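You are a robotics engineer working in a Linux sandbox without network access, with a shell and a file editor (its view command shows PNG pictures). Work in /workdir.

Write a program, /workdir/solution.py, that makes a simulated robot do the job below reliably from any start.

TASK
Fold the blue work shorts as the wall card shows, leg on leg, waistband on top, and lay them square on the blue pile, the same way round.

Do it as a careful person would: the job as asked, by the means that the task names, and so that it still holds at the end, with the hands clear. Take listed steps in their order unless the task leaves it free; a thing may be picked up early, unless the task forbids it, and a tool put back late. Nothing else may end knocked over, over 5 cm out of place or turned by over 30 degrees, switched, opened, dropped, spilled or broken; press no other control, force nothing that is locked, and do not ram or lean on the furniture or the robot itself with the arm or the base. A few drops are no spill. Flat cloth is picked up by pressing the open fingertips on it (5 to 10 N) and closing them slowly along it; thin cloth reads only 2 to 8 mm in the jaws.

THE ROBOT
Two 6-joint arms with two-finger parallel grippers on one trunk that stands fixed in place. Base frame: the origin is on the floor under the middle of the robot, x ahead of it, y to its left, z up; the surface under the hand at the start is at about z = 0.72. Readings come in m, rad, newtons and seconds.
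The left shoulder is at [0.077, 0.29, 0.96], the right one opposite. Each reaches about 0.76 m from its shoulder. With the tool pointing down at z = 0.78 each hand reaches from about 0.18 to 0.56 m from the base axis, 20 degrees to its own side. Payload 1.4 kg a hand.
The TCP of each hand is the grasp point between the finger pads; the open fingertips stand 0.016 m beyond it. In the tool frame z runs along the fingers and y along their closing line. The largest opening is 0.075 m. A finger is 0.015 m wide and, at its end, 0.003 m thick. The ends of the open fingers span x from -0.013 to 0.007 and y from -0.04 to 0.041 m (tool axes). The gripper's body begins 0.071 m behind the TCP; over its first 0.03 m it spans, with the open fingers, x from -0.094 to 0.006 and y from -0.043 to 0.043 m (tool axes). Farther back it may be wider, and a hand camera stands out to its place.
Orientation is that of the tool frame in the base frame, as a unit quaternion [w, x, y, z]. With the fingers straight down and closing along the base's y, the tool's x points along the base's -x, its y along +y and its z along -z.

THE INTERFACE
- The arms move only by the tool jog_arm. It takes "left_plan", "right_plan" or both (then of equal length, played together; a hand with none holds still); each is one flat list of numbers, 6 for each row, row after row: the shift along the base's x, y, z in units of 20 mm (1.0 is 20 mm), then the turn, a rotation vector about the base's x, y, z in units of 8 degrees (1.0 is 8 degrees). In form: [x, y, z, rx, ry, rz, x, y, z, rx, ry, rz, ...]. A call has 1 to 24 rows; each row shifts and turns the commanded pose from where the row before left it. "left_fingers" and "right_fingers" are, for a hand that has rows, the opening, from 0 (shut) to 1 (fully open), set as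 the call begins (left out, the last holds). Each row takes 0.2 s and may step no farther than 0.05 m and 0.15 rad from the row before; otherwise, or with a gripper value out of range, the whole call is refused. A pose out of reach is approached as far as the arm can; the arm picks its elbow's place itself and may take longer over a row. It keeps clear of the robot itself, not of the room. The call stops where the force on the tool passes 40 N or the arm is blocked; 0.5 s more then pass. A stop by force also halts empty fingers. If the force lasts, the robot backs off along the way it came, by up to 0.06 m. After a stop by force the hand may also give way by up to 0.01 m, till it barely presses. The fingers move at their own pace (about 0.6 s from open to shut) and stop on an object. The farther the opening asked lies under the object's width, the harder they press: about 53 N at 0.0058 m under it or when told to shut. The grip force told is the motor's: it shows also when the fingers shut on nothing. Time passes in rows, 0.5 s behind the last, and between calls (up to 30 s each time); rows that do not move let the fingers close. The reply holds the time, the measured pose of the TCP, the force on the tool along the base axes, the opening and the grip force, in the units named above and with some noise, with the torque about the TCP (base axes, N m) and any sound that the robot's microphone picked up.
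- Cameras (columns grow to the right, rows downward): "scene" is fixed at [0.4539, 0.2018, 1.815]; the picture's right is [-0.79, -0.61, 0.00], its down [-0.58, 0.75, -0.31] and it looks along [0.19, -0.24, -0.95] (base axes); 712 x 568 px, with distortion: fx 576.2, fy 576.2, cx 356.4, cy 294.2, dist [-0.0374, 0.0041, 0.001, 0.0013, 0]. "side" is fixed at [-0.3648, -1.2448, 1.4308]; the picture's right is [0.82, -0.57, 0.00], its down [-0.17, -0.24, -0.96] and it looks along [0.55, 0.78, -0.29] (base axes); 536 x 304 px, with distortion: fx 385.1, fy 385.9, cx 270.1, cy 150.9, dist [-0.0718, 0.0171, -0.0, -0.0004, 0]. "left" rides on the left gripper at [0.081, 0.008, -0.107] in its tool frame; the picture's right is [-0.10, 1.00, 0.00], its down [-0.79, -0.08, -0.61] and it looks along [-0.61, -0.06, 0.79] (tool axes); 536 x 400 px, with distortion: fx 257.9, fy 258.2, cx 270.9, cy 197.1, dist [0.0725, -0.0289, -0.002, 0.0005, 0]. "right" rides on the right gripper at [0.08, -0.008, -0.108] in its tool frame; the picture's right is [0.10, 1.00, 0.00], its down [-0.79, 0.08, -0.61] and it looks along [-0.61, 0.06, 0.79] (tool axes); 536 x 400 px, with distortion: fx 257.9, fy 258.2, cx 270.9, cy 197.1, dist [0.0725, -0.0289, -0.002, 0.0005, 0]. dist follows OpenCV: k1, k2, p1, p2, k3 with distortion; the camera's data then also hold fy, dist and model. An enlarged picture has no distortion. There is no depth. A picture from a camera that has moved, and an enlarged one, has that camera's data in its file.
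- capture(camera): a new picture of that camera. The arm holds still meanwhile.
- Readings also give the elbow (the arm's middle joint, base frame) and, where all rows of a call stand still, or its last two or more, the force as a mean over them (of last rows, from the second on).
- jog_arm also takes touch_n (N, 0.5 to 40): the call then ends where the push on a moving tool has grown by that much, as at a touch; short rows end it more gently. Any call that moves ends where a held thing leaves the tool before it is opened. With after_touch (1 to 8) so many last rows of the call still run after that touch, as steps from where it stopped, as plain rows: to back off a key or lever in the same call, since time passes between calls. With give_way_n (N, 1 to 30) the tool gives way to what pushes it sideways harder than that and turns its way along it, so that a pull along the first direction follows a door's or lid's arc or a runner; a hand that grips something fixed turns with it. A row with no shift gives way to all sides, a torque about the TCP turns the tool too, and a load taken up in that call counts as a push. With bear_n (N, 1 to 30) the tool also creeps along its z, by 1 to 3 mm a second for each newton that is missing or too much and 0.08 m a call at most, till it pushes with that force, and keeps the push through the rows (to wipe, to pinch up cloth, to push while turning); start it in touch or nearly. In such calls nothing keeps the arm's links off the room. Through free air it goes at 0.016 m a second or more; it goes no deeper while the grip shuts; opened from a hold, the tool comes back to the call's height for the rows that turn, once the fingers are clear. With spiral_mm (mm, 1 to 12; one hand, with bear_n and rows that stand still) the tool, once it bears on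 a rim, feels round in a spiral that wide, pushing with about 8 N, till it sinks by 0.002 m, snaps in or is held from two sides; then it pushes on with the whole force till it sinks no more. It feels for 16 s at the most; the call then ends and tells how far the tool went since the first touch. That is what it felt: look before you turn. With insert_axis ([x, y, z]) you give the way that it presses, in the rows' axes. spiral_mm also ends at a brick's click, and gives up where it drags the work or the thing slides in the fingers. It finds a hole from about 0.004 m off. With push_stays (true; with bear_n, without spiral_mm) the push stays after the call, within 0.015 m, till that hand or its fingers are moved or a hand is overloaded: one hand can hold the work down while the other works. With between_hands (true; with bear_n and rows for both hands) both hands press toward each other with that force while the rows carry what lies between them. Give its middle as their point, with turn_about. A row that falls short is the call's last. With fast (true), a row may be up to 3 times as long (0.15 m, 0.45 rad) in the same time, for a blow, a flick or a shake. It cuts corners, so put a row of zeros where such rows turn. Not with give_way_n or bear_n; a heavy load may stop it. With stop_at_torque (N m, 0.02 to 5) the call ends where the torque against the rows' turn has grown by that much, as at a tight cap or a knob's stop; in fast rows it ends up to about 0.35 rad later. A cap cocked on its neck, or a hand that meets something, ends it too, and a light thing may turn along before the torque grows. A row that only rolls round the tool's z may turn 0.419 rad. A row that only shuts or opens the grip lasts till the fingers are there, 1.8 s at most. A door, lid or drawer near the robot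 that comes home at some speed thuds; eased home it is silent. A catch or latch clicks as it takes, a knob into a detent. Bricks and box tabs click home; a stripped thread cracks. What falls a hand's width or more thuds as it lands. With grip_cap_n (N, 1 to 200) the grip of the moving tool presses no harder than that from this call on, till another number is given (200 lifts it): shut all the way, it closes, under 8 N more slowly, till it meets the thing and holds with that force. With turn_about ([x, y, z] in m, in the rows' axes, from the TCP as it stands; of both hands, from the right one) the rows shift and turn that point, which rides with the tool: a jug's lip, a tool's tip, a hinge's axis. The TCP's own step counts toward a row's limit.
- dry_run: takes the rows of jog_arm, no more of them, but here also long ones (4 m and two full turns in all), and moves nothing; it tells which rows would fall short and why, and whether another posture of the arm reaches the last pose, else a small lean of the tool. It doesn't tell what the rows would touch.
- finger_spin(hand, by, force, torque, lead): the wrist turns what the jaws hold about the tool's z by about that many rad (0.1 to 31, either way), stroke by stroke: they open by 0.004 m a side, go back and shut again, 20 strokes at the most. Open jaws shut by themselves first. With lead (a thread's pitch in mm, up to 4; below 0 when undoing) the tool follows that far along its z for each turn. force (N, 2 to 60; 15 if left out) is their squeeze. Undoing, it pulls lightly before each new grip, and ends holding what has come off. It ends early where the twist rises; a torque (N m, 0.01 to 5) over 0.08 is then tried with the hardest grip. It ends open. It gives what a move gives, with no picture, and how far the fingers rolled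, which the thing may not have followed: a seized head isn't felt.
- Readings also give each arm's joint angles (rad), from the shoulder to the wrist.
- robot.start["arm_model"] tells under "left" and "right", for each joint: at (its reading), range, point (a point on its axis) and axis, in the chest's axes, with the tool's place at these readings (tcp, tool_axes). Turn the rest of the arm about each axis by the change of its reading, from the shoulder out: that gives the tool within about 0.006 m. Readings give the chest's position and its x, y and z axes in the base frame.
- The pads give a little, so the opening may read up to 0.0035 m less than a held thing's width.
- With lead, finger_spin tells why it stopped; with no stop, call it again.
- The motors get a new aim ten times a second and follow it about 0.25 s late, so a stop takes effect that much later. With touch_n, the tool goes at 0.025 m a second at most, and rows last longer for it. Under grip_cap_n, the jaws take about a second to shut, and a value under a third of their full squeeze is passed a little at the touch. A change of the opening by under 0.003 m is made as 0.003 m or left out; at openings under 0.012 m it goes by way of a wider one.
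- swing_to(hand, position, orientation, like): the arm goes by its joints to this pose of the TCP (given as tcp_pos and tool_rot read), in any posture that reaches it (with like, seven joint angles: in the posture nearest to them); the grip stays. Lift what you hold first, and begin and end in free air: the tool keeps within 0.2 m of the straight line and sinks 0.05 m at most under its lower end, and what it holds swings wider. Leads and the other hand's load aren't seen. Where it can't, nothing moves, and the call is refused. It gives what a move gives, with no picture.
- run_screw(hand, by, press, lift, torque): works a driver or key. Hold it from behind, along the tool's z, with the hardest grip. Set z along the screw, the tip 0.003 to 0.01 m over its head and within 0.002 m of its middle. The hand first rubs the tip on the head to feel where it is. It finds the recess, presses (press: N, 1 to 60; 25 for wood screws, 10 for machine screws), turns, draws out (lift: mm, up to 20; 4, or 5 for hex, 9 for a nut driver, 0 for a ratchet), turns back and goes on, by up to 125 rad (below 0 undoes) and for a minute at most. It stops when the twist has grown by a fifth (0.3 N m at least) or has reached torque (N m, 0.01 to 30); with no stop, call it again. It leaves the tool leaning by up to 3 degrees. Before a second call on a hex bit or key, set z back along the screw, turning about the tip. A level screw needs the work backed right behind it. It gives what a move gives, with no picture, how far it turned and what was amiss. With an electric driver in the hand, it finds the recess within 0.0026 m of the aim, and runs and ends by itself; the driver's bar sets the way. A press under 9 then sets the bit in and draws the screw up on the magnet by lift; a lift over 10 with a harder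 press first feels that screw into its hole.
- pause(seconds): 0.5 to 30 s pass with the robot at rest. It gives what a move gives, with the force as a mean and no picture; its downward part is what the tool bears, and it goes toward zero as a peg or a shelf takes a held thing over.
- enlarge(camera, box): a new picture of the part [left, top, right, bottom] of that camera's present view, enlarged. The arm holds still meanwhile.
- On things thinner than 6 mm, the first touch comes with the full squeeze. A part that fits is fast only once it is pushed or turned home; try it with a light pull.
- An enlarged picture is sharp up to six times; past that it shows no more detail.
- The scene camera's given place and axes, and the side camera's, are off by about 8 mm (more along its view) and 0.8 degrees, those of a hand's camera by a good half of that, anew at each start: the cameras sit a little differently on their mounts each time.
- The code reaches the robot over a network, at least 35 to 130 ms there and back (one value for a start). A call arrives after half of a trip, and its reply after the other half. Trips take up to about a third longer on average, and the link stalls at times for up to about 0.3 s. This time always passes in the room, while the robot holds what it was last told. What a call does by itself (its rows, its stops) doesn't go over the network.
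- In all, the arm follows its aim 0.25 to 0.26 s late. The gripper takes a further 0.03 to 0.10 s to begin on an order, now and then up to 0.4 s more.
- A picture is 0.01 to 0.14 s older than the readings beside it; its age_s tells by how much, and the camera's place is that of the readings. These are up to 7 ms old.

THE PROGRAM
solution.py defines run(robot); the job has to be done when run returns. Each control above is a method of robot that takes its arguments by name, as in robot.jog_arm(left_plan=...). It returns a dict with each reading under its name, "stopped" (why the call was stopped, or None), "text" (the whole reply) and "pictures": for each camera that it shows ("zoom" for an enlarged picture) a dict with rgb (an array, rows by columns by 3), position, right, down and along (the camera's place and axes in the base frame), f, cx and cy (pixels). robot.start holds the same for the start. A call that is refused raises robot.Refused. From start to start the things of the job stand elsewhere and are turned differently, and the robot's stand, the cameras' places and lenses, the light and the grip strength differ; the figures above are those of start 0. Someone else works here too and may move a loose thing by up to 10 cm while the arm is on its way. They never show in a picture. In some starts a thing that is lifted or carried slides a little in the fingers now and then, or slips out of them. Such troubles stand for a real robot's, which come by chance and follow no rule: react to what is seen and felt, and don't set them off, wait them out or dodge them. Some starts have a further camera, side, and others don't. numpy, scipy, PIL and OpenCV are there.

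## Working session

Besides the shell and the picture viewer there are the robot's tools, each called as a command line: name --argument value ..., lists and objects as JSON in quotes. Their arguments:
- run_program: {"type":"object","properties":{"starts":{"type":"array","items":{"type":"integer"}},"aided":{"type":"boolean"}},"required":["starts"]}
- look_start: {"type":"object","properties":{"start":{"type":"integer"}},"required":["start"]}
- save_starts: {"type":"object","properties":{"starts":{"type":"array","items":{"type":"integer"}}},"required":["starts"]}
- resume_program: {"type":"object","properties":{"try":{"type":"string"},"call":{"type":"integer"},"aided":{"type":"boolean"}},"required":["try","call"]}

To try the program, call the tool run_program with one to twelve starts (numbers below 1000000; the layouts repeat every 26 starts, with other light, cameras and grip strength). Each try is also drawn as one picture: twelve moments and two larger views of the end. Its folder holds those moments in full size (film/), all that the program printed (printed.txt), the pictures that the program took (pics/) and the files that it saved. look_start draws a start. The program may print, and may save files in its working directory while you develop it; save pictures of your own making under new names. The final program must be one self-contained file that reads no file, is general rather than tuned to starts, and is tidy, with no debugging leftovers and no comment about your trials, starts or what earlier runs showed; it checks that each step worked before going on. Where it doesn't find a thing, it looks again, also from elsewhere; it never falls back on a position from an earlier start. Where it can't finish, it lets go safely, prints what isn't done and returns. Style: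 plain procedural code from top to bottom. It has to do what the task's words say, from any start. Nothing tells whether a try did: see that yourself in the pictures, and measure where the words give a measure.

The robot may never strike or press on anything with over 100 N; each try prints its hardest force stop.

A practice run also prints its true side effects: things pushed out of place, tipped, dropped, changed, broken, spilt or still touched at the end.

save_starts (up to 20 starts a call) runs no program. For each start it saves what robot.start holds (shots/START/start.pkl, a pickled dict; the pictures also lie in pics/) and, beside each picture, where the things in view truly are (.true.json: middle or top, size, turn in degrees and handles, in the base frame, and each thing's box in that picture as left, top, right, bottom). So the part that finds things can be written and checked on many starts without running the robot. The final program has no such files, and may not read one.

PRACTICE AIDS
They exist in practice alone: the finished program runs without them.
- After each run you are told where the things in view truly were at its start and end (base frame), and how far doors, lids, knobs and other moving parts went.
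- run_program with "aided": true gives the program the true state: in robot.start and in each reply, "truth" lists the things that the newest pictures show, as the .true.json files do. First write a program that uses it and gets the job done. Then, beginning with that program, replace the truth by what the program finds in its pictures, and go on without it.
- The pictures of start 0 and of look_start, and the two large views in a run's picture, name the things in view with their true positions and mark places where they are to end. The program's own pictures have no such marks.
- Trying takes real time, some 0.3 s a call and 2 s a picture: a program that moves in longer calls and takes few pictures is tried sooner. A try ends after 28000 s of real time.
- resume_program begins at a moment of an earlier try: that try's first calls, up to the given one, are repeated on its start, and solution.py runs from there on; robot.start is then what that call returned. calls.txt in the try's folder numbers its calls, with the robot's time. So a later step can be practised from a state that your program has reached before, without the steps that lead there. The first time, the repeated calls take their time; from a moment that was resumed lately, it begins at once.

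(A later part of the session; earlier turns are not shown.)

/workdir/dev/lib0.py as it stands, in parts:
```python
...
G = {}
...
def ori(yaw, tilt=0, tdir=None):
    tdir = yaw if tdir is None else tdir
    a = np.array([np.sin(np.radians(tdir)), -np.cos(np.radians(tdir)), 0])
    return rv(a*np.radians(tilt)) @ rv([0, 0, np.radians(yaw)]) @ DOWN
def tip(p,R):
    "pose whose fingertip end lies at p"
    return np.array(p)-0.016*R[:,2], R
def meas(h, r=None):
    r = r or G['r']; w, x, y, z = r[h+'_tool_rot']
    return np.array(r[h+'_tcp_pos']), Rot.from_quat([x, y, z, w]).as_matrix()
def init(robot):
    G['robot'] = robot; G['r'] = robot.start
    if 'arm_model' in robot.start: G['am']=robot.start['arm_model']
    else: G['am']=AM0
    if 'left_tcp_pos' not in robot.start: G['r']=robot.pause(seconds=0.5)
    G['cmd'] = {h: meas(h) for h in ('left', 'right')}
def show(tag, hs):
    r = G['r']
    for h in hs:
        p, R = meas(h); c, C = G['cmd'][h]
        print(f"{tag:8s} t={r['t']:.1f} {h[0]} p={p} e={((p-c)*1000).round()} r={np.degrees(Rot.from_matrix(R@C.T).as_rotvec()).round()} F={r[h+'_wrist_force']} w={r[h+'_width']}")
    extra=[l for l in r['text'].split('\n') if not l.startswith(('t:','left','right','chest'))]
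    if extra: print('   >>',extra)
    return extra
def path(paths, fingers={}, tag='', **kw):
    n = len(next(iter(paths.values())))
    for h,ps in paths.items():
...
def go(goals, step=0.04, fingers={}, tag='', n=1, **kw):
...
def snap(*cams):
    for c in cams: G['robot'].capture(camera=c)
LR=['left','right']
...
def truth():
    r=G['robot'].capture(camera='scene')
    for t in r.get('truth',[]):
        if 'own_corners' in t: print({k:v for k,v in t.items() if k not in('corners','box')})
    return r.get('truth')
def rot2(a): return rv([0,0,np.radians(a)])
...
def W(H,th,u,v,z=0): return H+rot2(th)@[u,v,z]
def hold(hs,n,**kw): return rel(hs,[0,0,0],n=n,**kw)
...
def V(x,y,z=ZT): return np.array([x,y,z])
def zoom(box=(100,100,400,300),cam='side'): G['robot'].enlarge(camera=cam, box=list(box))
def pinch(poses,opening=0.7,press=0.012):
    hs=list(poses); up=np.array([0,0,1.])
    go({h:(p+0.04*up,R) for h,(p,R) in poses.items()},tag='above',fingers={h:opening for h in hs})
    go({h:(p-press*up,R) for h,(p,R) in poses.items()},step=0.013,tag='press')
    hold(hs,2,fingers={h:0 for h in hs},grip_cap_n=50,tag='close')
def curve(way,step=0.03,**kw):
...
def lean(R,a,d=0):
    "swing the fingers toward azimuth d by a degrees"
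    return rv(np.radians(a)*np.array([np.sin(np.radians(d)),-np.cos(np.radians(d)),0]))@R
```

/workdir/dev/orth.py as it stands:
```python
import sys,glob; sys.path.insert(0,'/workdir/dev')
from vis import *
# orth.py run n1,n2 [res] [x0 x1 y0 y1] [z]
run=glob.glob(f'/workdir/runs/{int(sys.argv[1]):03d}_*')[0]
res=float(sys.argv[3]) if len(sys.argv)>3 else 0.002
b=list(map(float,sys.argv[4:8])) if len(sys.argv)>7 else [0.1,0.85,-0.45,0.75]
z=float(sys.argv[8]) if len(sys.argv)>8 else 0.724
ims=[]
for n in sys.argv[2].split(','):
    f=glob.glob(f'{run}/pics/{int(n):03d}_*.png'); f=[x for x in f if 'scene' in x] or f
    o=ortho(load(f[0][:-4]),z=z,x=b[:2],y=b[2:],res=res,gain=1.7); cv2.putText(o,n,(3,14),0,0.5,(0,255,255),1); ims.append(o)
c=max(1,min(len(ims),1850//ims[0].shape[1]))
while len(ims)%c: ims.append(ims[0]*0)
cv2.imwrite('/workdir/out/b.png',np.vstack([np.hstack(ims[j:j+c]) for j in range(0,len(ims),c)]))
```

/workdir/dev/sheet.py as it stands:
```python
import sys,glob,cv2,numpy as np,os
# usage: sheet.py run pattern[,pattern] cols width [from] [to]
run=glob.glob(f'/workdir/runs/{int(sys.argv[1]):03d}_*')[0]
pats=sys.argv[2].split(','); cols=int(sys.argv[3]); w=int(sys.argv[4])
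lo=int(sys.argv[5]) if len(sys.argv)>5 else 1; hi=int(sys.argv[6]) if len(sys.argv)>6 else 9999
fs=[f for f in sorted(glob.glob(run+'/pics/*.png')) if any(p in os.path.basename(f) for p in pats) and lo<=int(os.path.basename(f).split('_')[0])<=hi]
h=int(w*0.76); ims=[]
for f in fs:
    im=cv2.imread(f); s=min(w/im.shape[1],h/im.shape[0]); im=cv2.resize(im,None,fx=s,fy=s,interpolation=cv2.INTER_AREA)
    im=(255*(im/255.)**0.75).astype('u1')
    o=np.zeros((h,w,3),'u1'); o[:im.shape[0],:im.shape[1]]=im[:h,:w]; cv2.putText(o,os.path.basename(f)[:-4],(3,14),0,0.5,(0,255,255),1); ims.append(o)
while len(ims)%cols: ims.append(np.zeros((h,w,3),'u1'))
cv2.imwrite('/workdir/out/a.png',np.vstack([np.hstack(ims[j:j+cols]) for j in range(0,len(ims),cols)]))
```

View /workdir/out/a.png

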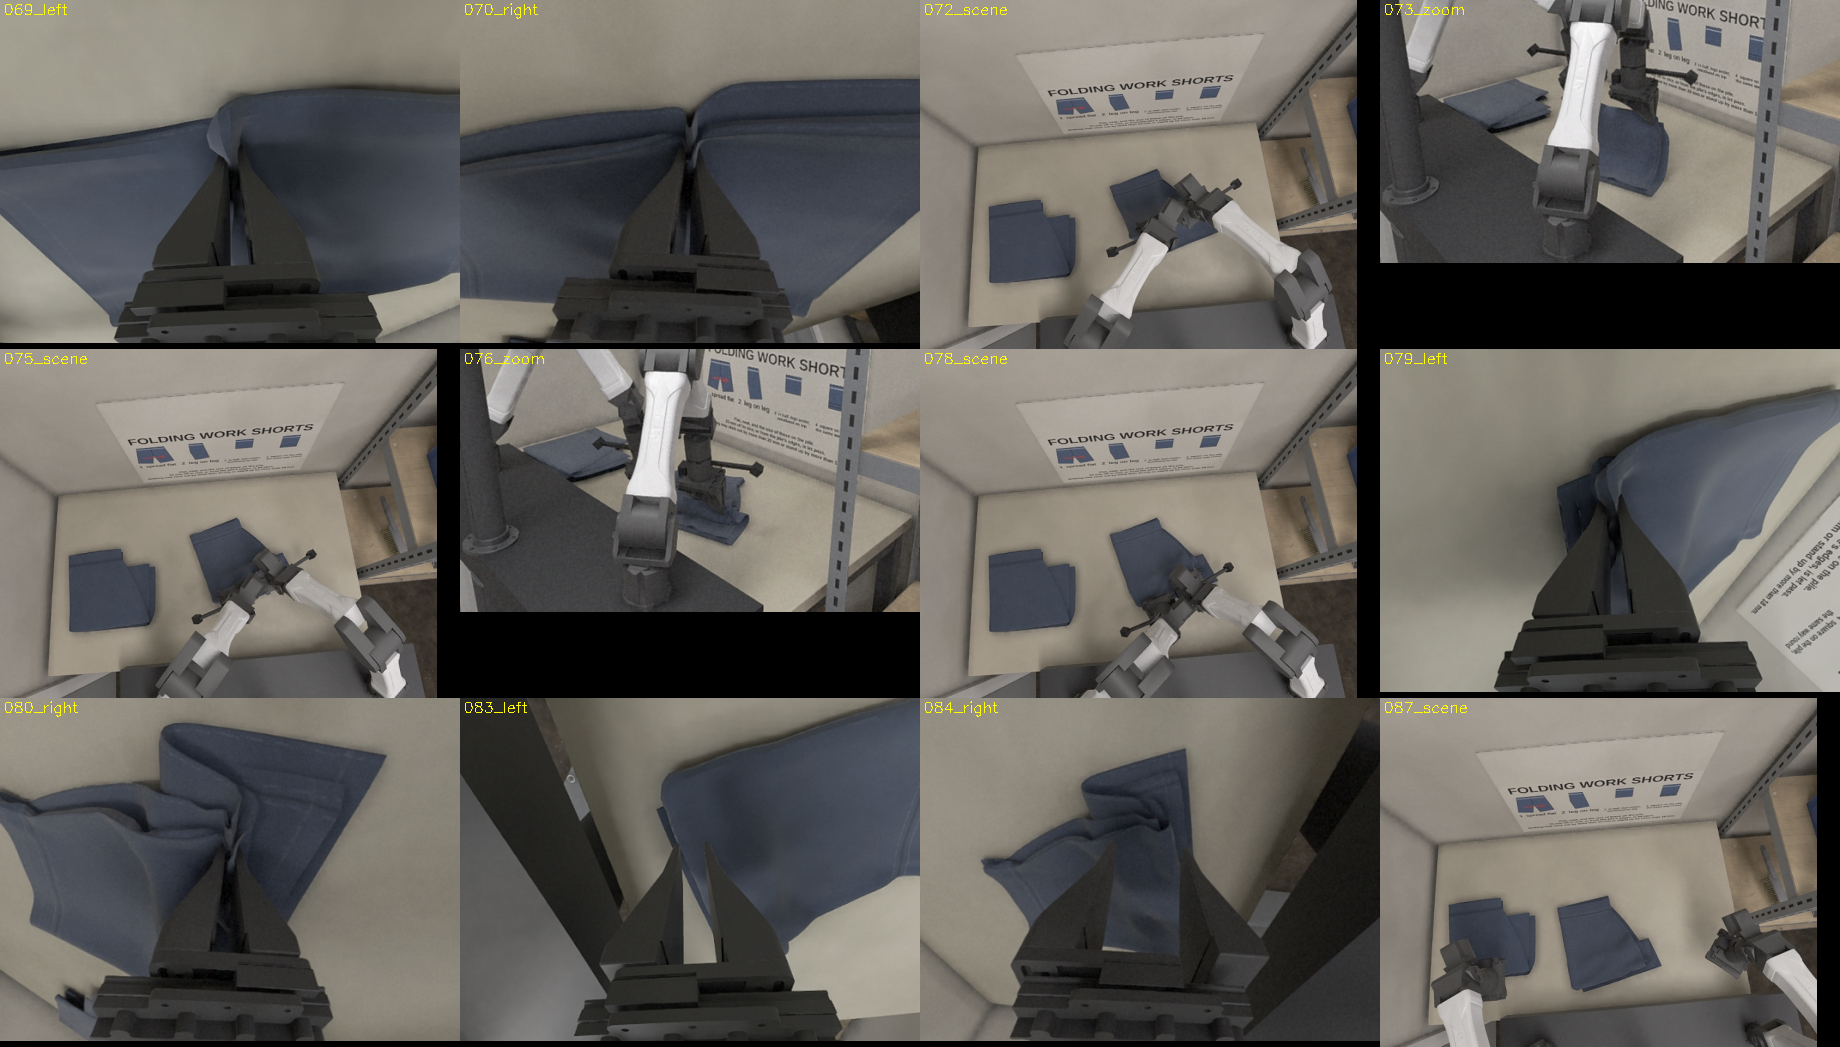

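View /workdir/out/b.png

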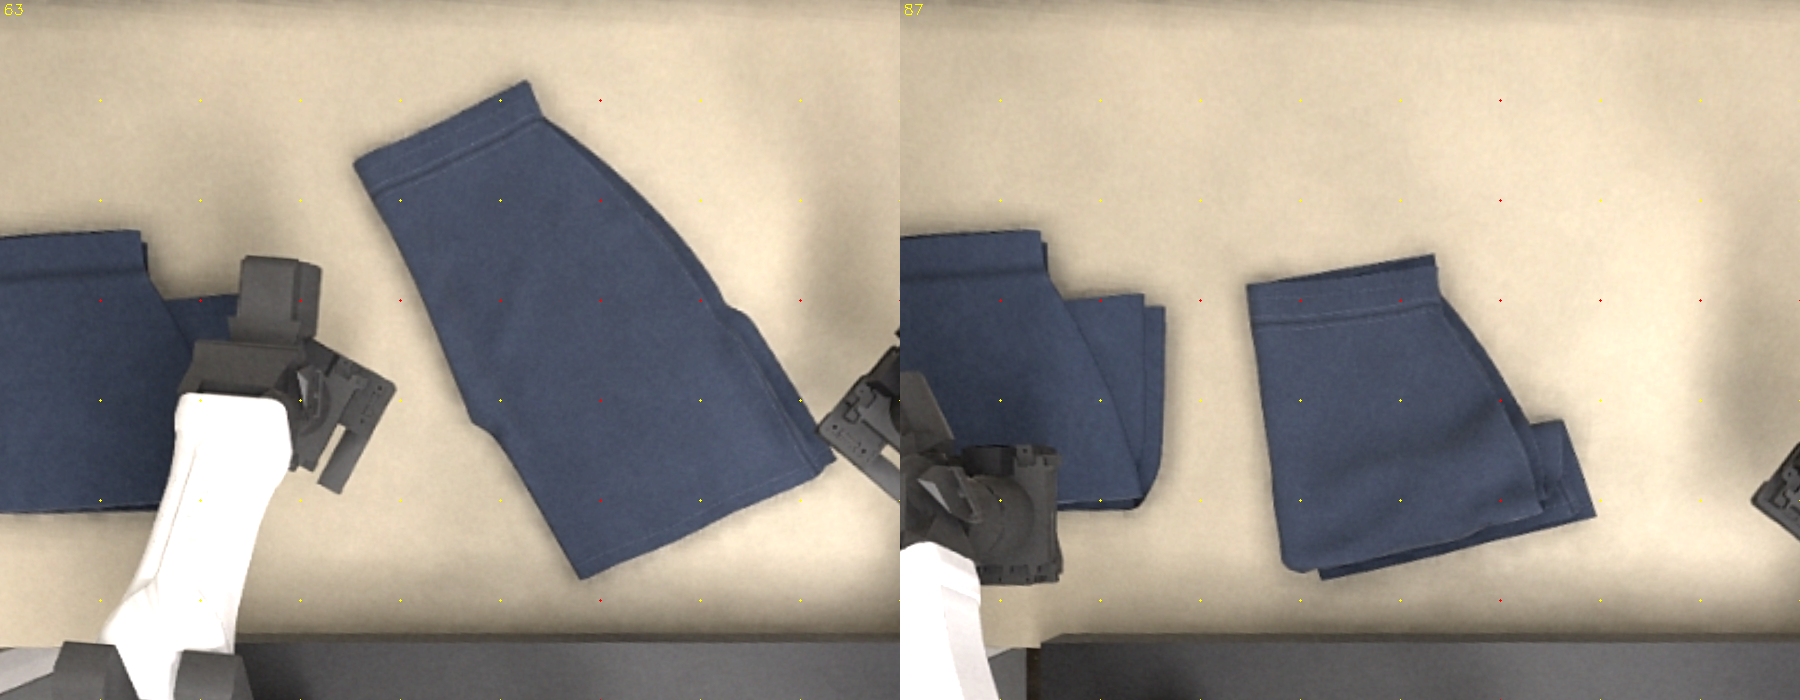

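```bash
cd /workdir; python - <<'E'
s=open('dev/lib0.py').read()
s=s.replace("""extra=[l for l in r['text'].split('\\n') if not l.startswith(('t:','left','right','chest'))]""","""extra=[l for l in r['text'].split('\\n') if not l.startswith(('t:','left_','right_','chest'))]
    if r['stopped']: extra.append('STOP '+str(r['stopped']))
    for h in hs:
        if np.linalg.norm(meas(h)[0]-G['cmd'][h][0])>0.035: print('FULL',{k:v for k,v in r.items() if k not in('pictures','truth')}); extra.append('short'); break""")
open('dev/lib0.py','w').write(s)
E
cat > dev/e10.py <<'E'
def run(robot):
    init(robot)
    H,th=V(0.188,0.064),24.9
    def P(M,a,z,l,s=15):
        return {'left':tip(M+[0,0,z],lean(ori(a-90,s),l,a))}
    M=W(H,th,0.2,-0.135)
    go(P(M,th,0.09,0),tag='over')
    pinch(P(M,th,0,0),opening=1,press=0.010)
    curve([P(M,th,0.12,5),P(V(0.46,0.08),10,0.23,25),P(V(0.54,0.15),0,0.32,45)],tag='lift')
    snap('scene','left'); zoom()
    curve([P(V(0.58,0.15),0,0.29,50),P(V(0.46,0.15),0,0.14,45)],tag='lay')
    snap('scene'); zoom()
    curve([P(V(0.34,0.15),0,0.025,35)],tag='lay')
    snap('scene','left')
    hold('left',1,fingers={'left':0.6},tag='open')
    curve([P(V(0.30,0.15),0,0.05,25),P(V(0.29,0.15),0,0.12,10)],tag='away')
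    snap('left')
    go({'left':tip(V(0.25,0.45,0.95),ori(0))},tag='aside')
    truth()
E
cat dev/lib0.py dev/e10.py > solution.py
```

```text
(no output)
```

resume_program --try "013_start8" --call 48 --aided true

```text
start 8: the program ran to its end; ended at 86 s after 19 calls; force stops 0; side effects: none; picture: runs/014_start8/film.png
truly, at the start (base frame, m): blue work shorts middle [0.447, -0.024, 0.723], its own corners (two of the hem, then the upper outer ends) [[0.211, 0.294, 0.726], [0.208, -0.34, 0.726], [0.688, -0.223, 0.727], [0.689, 0.169, 0.731]], the middle of its top edge [0.689, -0.025, 0.722], 100% lying open
truly, at the end (base frame, m): blue work shorts middle [0.448, 0.158, 0.739], its own corners (two of the hem, then the upper outer ends) [[0.422, 0.146, 0.721], [0.486, 0.1, 0.722], [0.615, 0.094, 0.725], [0.6, 0.089, 0.739]], the middle of its top edge [0.546, 0.21, 0.721], 26% lying open; folded blue work shorts middle [0.419, 0.497, 0.744], turned -86.0 degrees; folded blue work shorts middle [0.4, 0.496, 0.728], turned -89.0 degrees; door lever middle [-0.061, 0.766, 1.021], turned to -0.0 degrees (shut 0.0, open 40.0)
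truly, parts that move: door lever turns from 0 (shut) to 40 (open) degrees: -0 at the start, -0 to -0 on the way, -0 at the end
over     t=66.3 l p=[0.423 0.033 0.828] e=[-2.  3.  3.] r=[ 0. -0.  0.] F=[-3.2, 3.5, -0.2] w=0.0749
   >> ["left joints allow a turn about the tool's z of: [1.571, -2.618]"]
above    t=67.3 l p=[0.424 0.032 0.781] e=[-0.  2.  5.] r=[ 0. -1.  0.] F=[-2.7, 2.2, 0.7] w=0.0749
   >> ["left joints allow a turn about the tool's z of: [1.571, -2.618]"]
press    t=68.7 l p=[0.424 0.03  0.74 ] e=[-0.  1. 15.] r=[ 0. -1. -0.] F=[-2.1, 1.8, 5.1] w=0.0749
   >> ["left joints allow a turn about the tool's z of: [1.571, -2.618]"]
close    t=71.4 l p=[0.426 0.026 0.744] e=[ 2. -3. 19.] r=[-1. -1.  0.] F=[-0.5, 0.6, 7.6] w=0.008
   >> ["left joints allow a turn about the tool's z of: [1.571, -2.618]"]
lift     t=75.0 l p=[0.518 0.157 1.029] e=[-11.   3. -22.] r=[1. 4. 0.] F=[0.4, -1.2, -2.7] w=0.0061
   >> ["left joints allow a turn about the tool's z of: [0.698, -3.491]"]
lay      t=77.7 l p=[0.443 0.157 0.868] e=[-6.  3. -3.] r=[0. 1. 0.] F=[1.2, -0.5, 1.0] w=0.0058
   >> ["left joints allow a turn about the tool's z of: [0.698, -3.316]"]
lay      t=79.6 l p=[0.334 0.154 0.763] e=[3. 0. 5.] r=[-0. -1.  0.] F=[2.6, 1.2, 2.1] w=0.0058
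   >> ["left joints allow a turn about the tool's z of: [1.047, -3.316]"]
open     t=80.7 l p=[0.332 0.156 0.762] e=[0. 2. 4.] r=[-0. -1.  0.] F=[0.1, 0.7, 0.6] w=0.0448
   >> ["left joints allow a turn about the tool's z of: [1.047, -3.316]"]
away     t=82.3 l p=[0.283 0.157 0.854] e=[-5.  3. -2.] r=[ 1. -0. -0.] F=[-0.7, 0.2, -2.2] w=0.0448
   >> ["left joints allow a turn about the tool's z of: [1.047, -3.316]"]
aside    t=85.4 l p=[0.248 0.451 0.965] e=[-2.  1. -1.] r=[ 0.  0. -1.] F=[-1.0, -1.4, -1.3] w=0.0448
   >> ["left joints allow a turn about the tool's z of: [1.396, -2.793]"]
{'name': 'blue work shorts', 'centre': [0.448, 0.158, 0.739], 'top_z': 0.771, 'own_corners': [[0.422, 0.146, 0.721], [0.486, 0.1, 0.722], [0.615, 0.094, 0.725], [0.6, 0.089, 0.739]], 'lies_open': 0.26, 'neck': [0.546, 0.21, 0.721]}
```

```bash
cd /workdir; python dev/sheet.py 14 left,right,zoom,scene 4 460 64 99; cat runs/014_start8/calls.txt | tail -20
```

```text
48 64.1 s capture
49 66.3 s jog_arm
50 67.3 s jog_arm
51 68.7 s jog_arm
52 71.4 s jog_arm
53 75.0 s jog_arm
54 75.1 s capture
55 75.2 s capture
56 75.3 s enlarge
57 77.7 s jog_arm
58 77.7 s capture
59 77.8 s enlarge
60 79.6 s jog_arm
61 79.7 s capture
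62 79.7 s capture
63 80.7 s jog_arm
64 82.3 s jog_arm
65 82.4 s capture
66 85.4 s jog_arm
67 85.5 s capture
```

View /workdir/out/a.png

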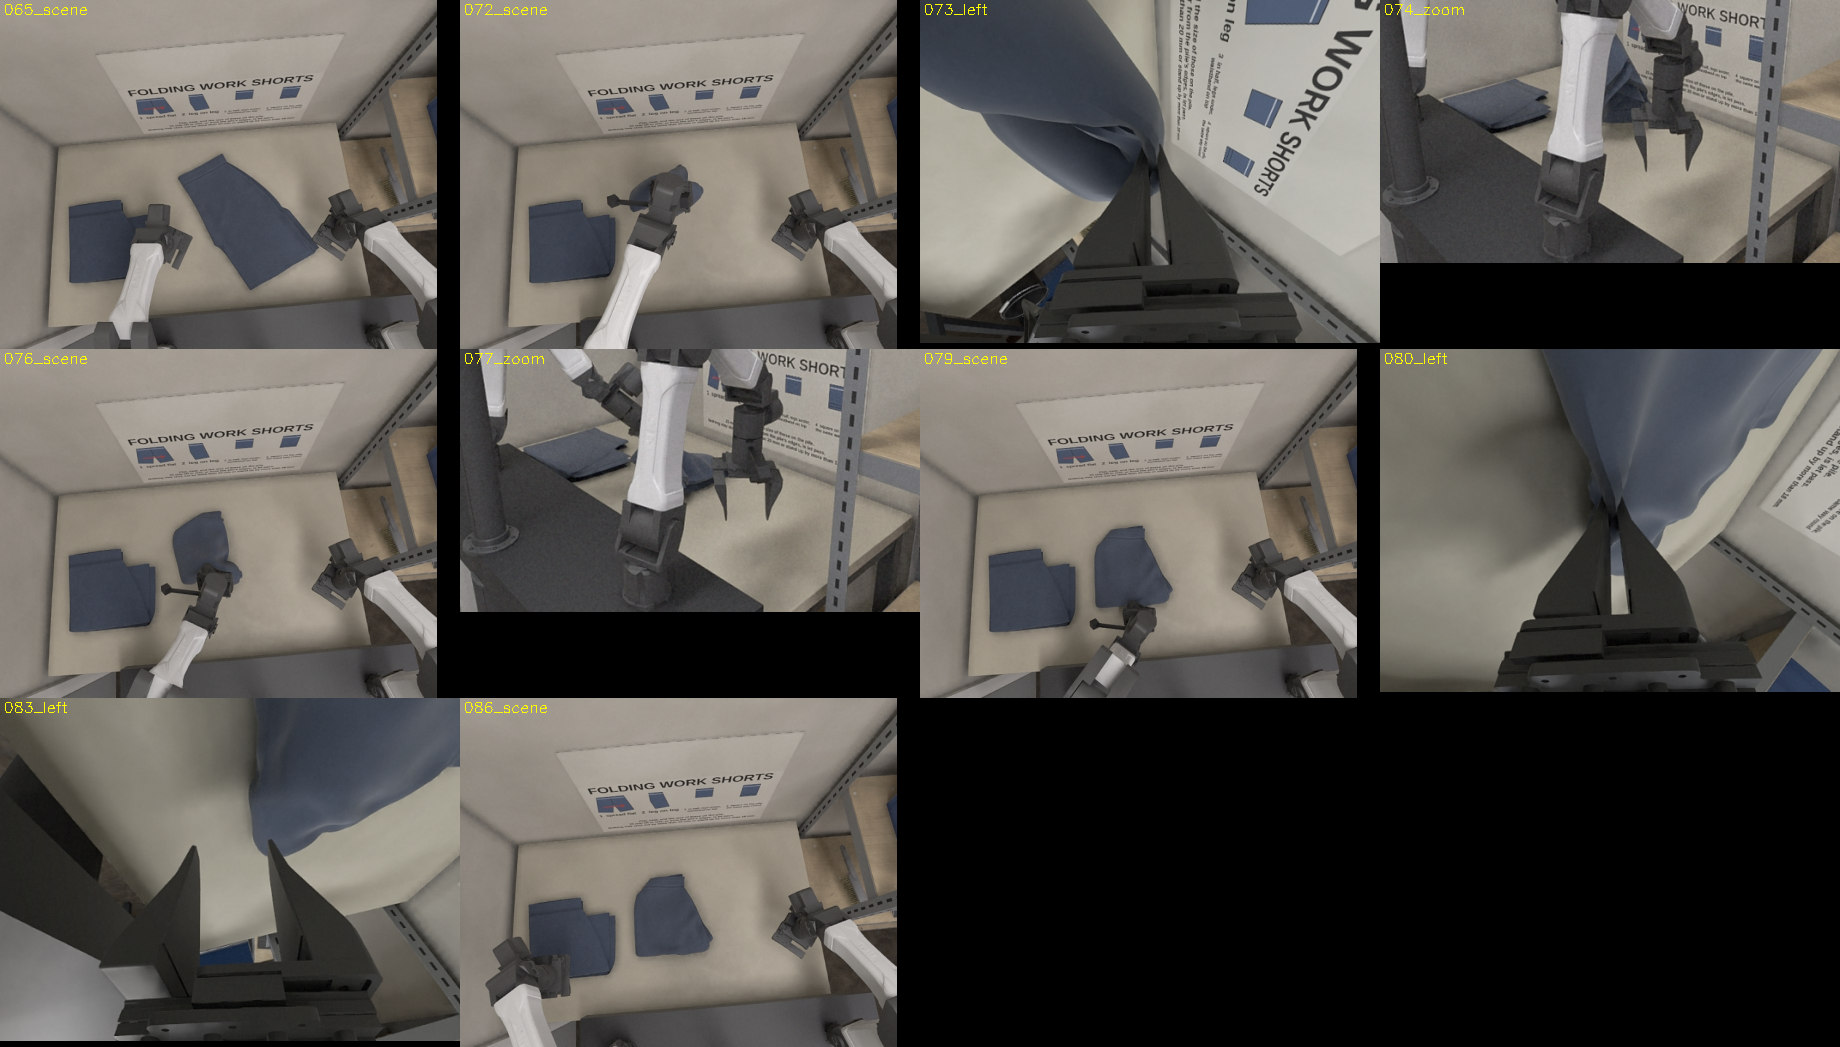

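```bash
cd /workdir; python - <<'E'
s=open('dev/lib0.py').read()
s=s.replace("""if not l.startswith(('t:','left_','right_','chest'))]""","""if not l.startswith(('t:','left_','right_','chest','left joints','right joints'))]""")
open('dev/lib0.py','w').write(s)
E
cat > dev/e11.py <<'E'
def run(robot):
    init(robot)
    H,th=V(0.188,0.064),24.9
    def P(M,a,z,l,w=0.105,s=20):
        return {'left':tip(M+rot2(a)@[0,w,z],lean(ori(a-90,s),l,a)),'right':tip(M+rot2(a)@[0,-w,z],lean(ori(a+90,s),l,a))}
    M=W(H,th,0.203,-0.137)
    go(P(M,th,0.09,0),tag='over')
    pinch(P(M,th,0,0),opening=1,press=0.010)
    curve([P(M,th,0.10,5),P(V(0.45,0.05),10,0.20,20),P(V(0.52,0.08),0,0.31,45)],tag='lift')
    snap('scene','left','right'); zoom()
    curve([P(V(0.56,0.08),0,0.28,50),P(V(0.45,0.08),0,0.14,42)],tag='lay')
    snap('scene'); zoom()
    curve([P(V(0.34,0.08),0,0.022,35)],tag='lay')
    snap('scene','left','right')
    hold(LR,1,fingers={'left':0.6,'right':0.6},tag='open')
    curve([P(V(0.31,0.08),0,0.05,20),P(V(0.31,0.08),0,0.12,5)],tag='away')
    snap('left','right')
    go({'left':tip(V(0.25,0.45,0.95),ori(0)),'right':tip(V(0.28,-0.30,0.93),ori(20))},tag='aside')
    truth(); zoom()
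E
cat dev/lib0.py dev/e11.py > solution.py
```

```text
(no output)
```

resume_program --try "013_start8" --call 48 --aided true

```text
start 8: the program ran to its end; ended at 86 s after 23 calls; force stops 0; side effects: none; picture: runs/015_start8/film.png
truly, at the start (base frame, m): blue work shorts middle [0.447, -0.024, 0.723], its own corners (two of the hem, then the upper outer ends) [[0.211, 0.294, 0.726], [0.208, -0.34, 0.726], [0.688, -0.223, 0.727], [0.689, 0.169, 0.731]], the middle of its top edge [0.689, -0.025, 0.722], 100% lying open
truly, at the end (base frame, m): blue work shorts middle [0.426, 0.086, 0.731], its own corners (two of the hem, then the upper outer ends) [[0.461, -0.063, 0.721], [0.493, -0.085, 0.723], [0.58, 0.033, 0.722], [0.585, 0.023, 0.732]], the middle of its top edge [0.586, 0.217, 0.734], 31% lying open; folded blue work shorts middle [0.419, 0.497, 0.744], turned -86.0 degrees; folded blue work shorts middle [0.4, 0.496, 0.728], turned -89.0 degrees; parts bin middle [0.57, -0.57, 1.093], turned -90.0 degrees; door lever middle [-0.061, 0.766, 1.021], turned to -0.0 degrees (shut 0.0, open 40.0)
truly, parts that move: door lever turns from 0 (shut) to 40 (open) degrees: -0 at the start, -0 to -0 on the way, -0 at the end
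1. 0. 1.] F=[-0.7, 1.3, 0.0] w=0.0749
over     t=66.6 r p=[ 0.476 -0.077  0.829] e=[-1. -3.  3.] r=[-0.  0.  0.] F=[4.6, 1.3, -0.1] w=0.0749
above    t=67.6 l p=[0.383 0.127 0.78 ] e=[-1.  1.  5.] r=[ 0. -0.  0.] F=[-2.8, 1.0, 1.6] w=0.0749
above    t=67.6 r p=[ 0.475 -0.076  0.78 ] e=[-1. -1.  5.] r=[-0. -0.  0.] F=[-1.2, -0.1, 0.6] w=0.0749
press    t=69.0 l p=[0.384 0.127 0.739] e=[ 1.  1. 14.] r=[-0. -1.  0.] F=[-3.6, 2.3, 9.8] w=0.0749
press    t=69.0 r p=[ 0.477 -0.075  0.74 ] e=[ 1. -0. 15.] r=[-0. -0.  0.] F=[-1.3, -1.7, 6.6] w=0.0749
close    t=72.3 l p=[0.39  0.121 0.738] e=[ 7. -5. 13.] r=[-1. -2. -0.] F=[-5.0, 1.7, 8.1] w=0.0083
close    t=72.3 r p=[ 0.479 -0.071  0.741] e=[ 3.  4. 16.] r=[ 1. -0.  0.] F=[0.9, 0.6, 5.9] w=0.008
lift     t=75.5 l p=[0.497 0.192 1.024] e=[-12.   1. -17.] r=[0. 4. 0.] F=[3.4, -1.4, -0.3] w=0.0054
lift     t=75.5 r p=[ 0.502 -0.032  1.026] e=[ -7.  -1. -15.] r=[-1.  3.  1.] F=[2.1, 0.8, 0.1] w=0.008
lay      t=78.0 l p=[0.433 0.192 0.868] e=[-6.  1. -3.] r=[-0.  1. -0.] F=[2.4, -0.7, -0.3] w=0.0054
lay      t=78.0 r p=[ 0.436 -0.029  0.871] e=[-4.  2. -0.] r=[0. 1. 1.] F=[2.3, 1.0, 0.6] w=0.008
   !! unreachable lay left 3 [0.368 0.19  0.793] 0.007 [ 0.432  0.221  2.75  -0.567  1.499 -1.23 ]
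lay      t=80.0 l p=[0.333 0.192 0.759] e=[1. 2. 4.] r=[-0. -1.  0.] F=[-0.6, -0.7, -1.9] w=0.0054
lay      t=80.0 r p=[ 0.334 -0.026  0.761] e=[3. 4. 7.] r=[ 1. -0.  1.] F=[0.4, -0.5, 2.6] w=0.0077
   !! unreachable open left 0 [0.331 0.19  0.754] 0.068 [ 0.497  0.375  2.75  -0.806  1.527 -1.169]
open     t=81.2 l p=[0.33  0.193 0.756] e=[-1.  3.  2.] r=[ 0. -0. -0.] F=[0.3, 0.4, -0.8] w=0.0454
open     t=81.2 r p=[ 0.331 -0.029  0.758] e=[-0.  2.  3.] r=[ 0. -0.  1.] F=[0.0, -0.3, 1.2] w=0.0448
   !! unreachable away left 0 [0.323 0.19  0.764] 0.05 [ 0.488  0.242  2.75  -0.56   1.489 -1.151]
away     t=83.0 l p=[0.305 0.193 0.854] e=[-4.  3. -1.] r=[ 0. -0. -0.] F=[-2.1, -0.2, -1.7] w=0.0454
away     t=83.0 r p=[ 0.304 -0.032  0.851] e=[-5. -2. -4.] r=[-1.  1.  1.] F=[0.2, 0.6, -1.9] w=0.0448
aside    t=86.1 l p=[0.248 0.449 0.967] e=[-2. -1.  1.] r=[-0. -0. -1.] F=[-3.4, -1.6, -1.3] w=0.0454
aside    t=86.1 r p=[ 0.278 -0.3    0.945] e=[-2.  0. -1.] r=[1. 0. 1.] F=[0.8, -0.3, -1.6] w=0.0448
{'name': 'blue work shorts', 'centre': [0.426, 0.086, 0.731], 'top_z': 0.765, 'own_corners': [[0.461, -0.063, 0.721], [0.493, -0.085, 0.723], [0.58, 0.033, 0.722], [0.585, 0.023, 0.732]], 'lies_open': 0.31, 'neck': [0.586, 0.217, 0.734]}
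```

```bash
cd /workdir; python dev/sheet.py 15 left,right,zoom,scene 4 460 66 99; cat runs/015_start8/calls.txt | tail -24; ls runs/015_start8/pics | tail -3; python dev/orth.py 15 89 0.0007 0.15 0.7 -0.2 0.7
```

```text
48 64.1 s capture
49 66.6 s jog_arm
50 67.6 s jog_arm
51 69.0 s jog_arm
52 72.3 s jog_arm
53 75.5 s jog_arm
54 75.6 s capture
55 75.7 s capture
56 75.8 s capture
57 75.8 s enlarge
58 78.0 s jog_arm
59 78.1 s capture
60 78.2 s enlarge
61 80.0 s jog_arm
62 80.0 s capture
63 80.1 s capture
64 80.2 s capture
65 81.2 s jog_arm
66 83.0 s jog_arm
67 83.0 s capture
68 83.1 s capture
69 86.1 s jog_arm
70 86.2 s capture
71 86.2 s enlarge
090_scene.png
091_zoom.json
091_zoom.pngTraceback (most recent call last):
  File "/workdir/dev/orth.py", line 11, in <module>
    o=ortho(load(f[0][:-4]),z=z,x=b[:2],y=b[2:],res=res,gain=1.7); cv2.putText(o,n,(3,14),0,0.5,(0,255,255),1); ims.append(o)
                 ~^^^
IndexError: list index out of range
```

View /workdir/out/a.png

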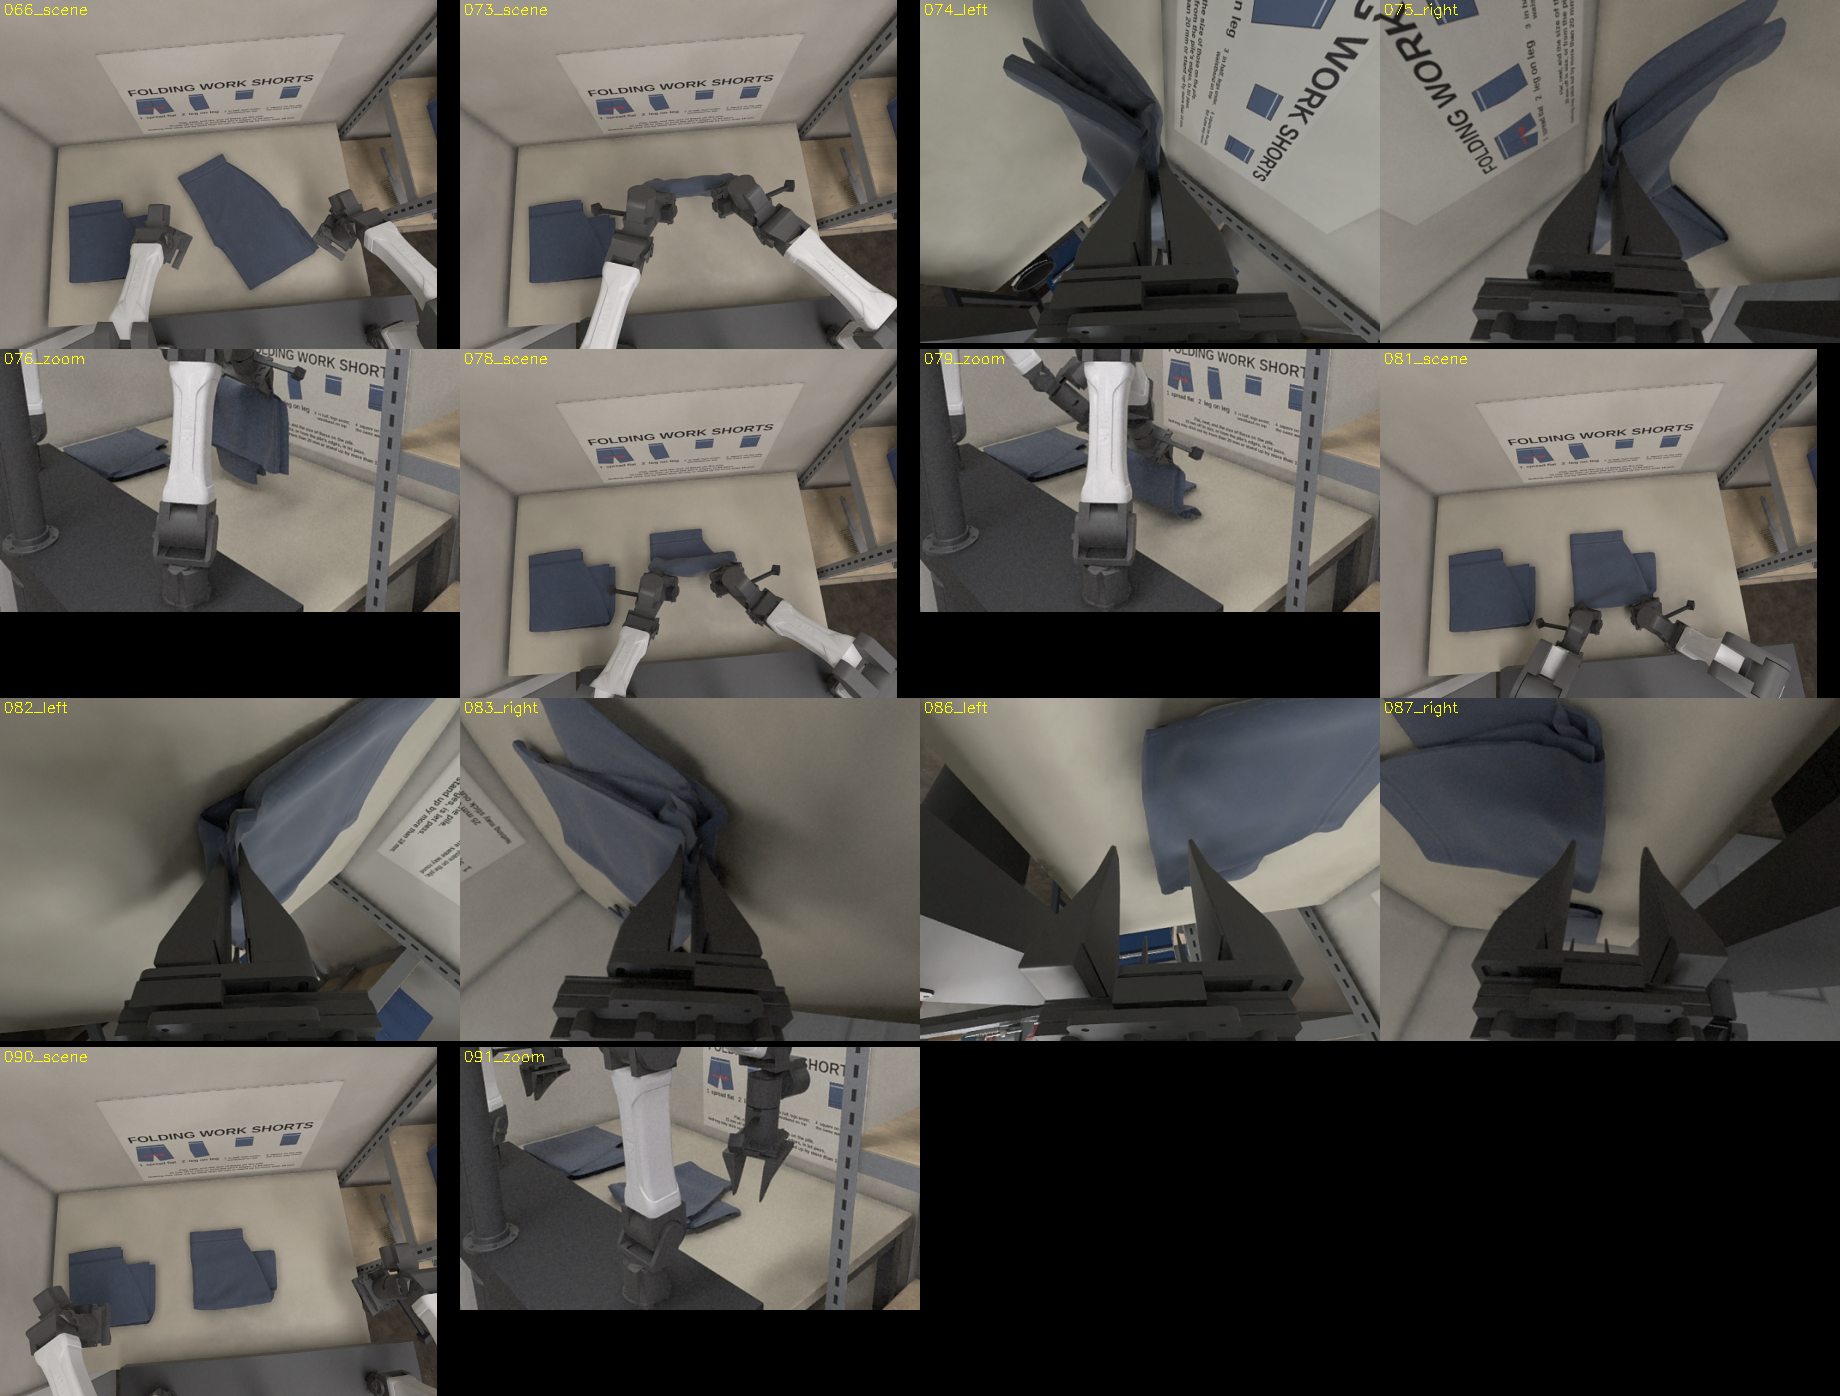

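```bash
cd /workdir; python dev/orth.py 15 90 0.0007 0.15 0.7 -0.2 0.7 0.74; python dev/sheet.py 15 zoom 3 620 66 99
```

```text
(no output)
```

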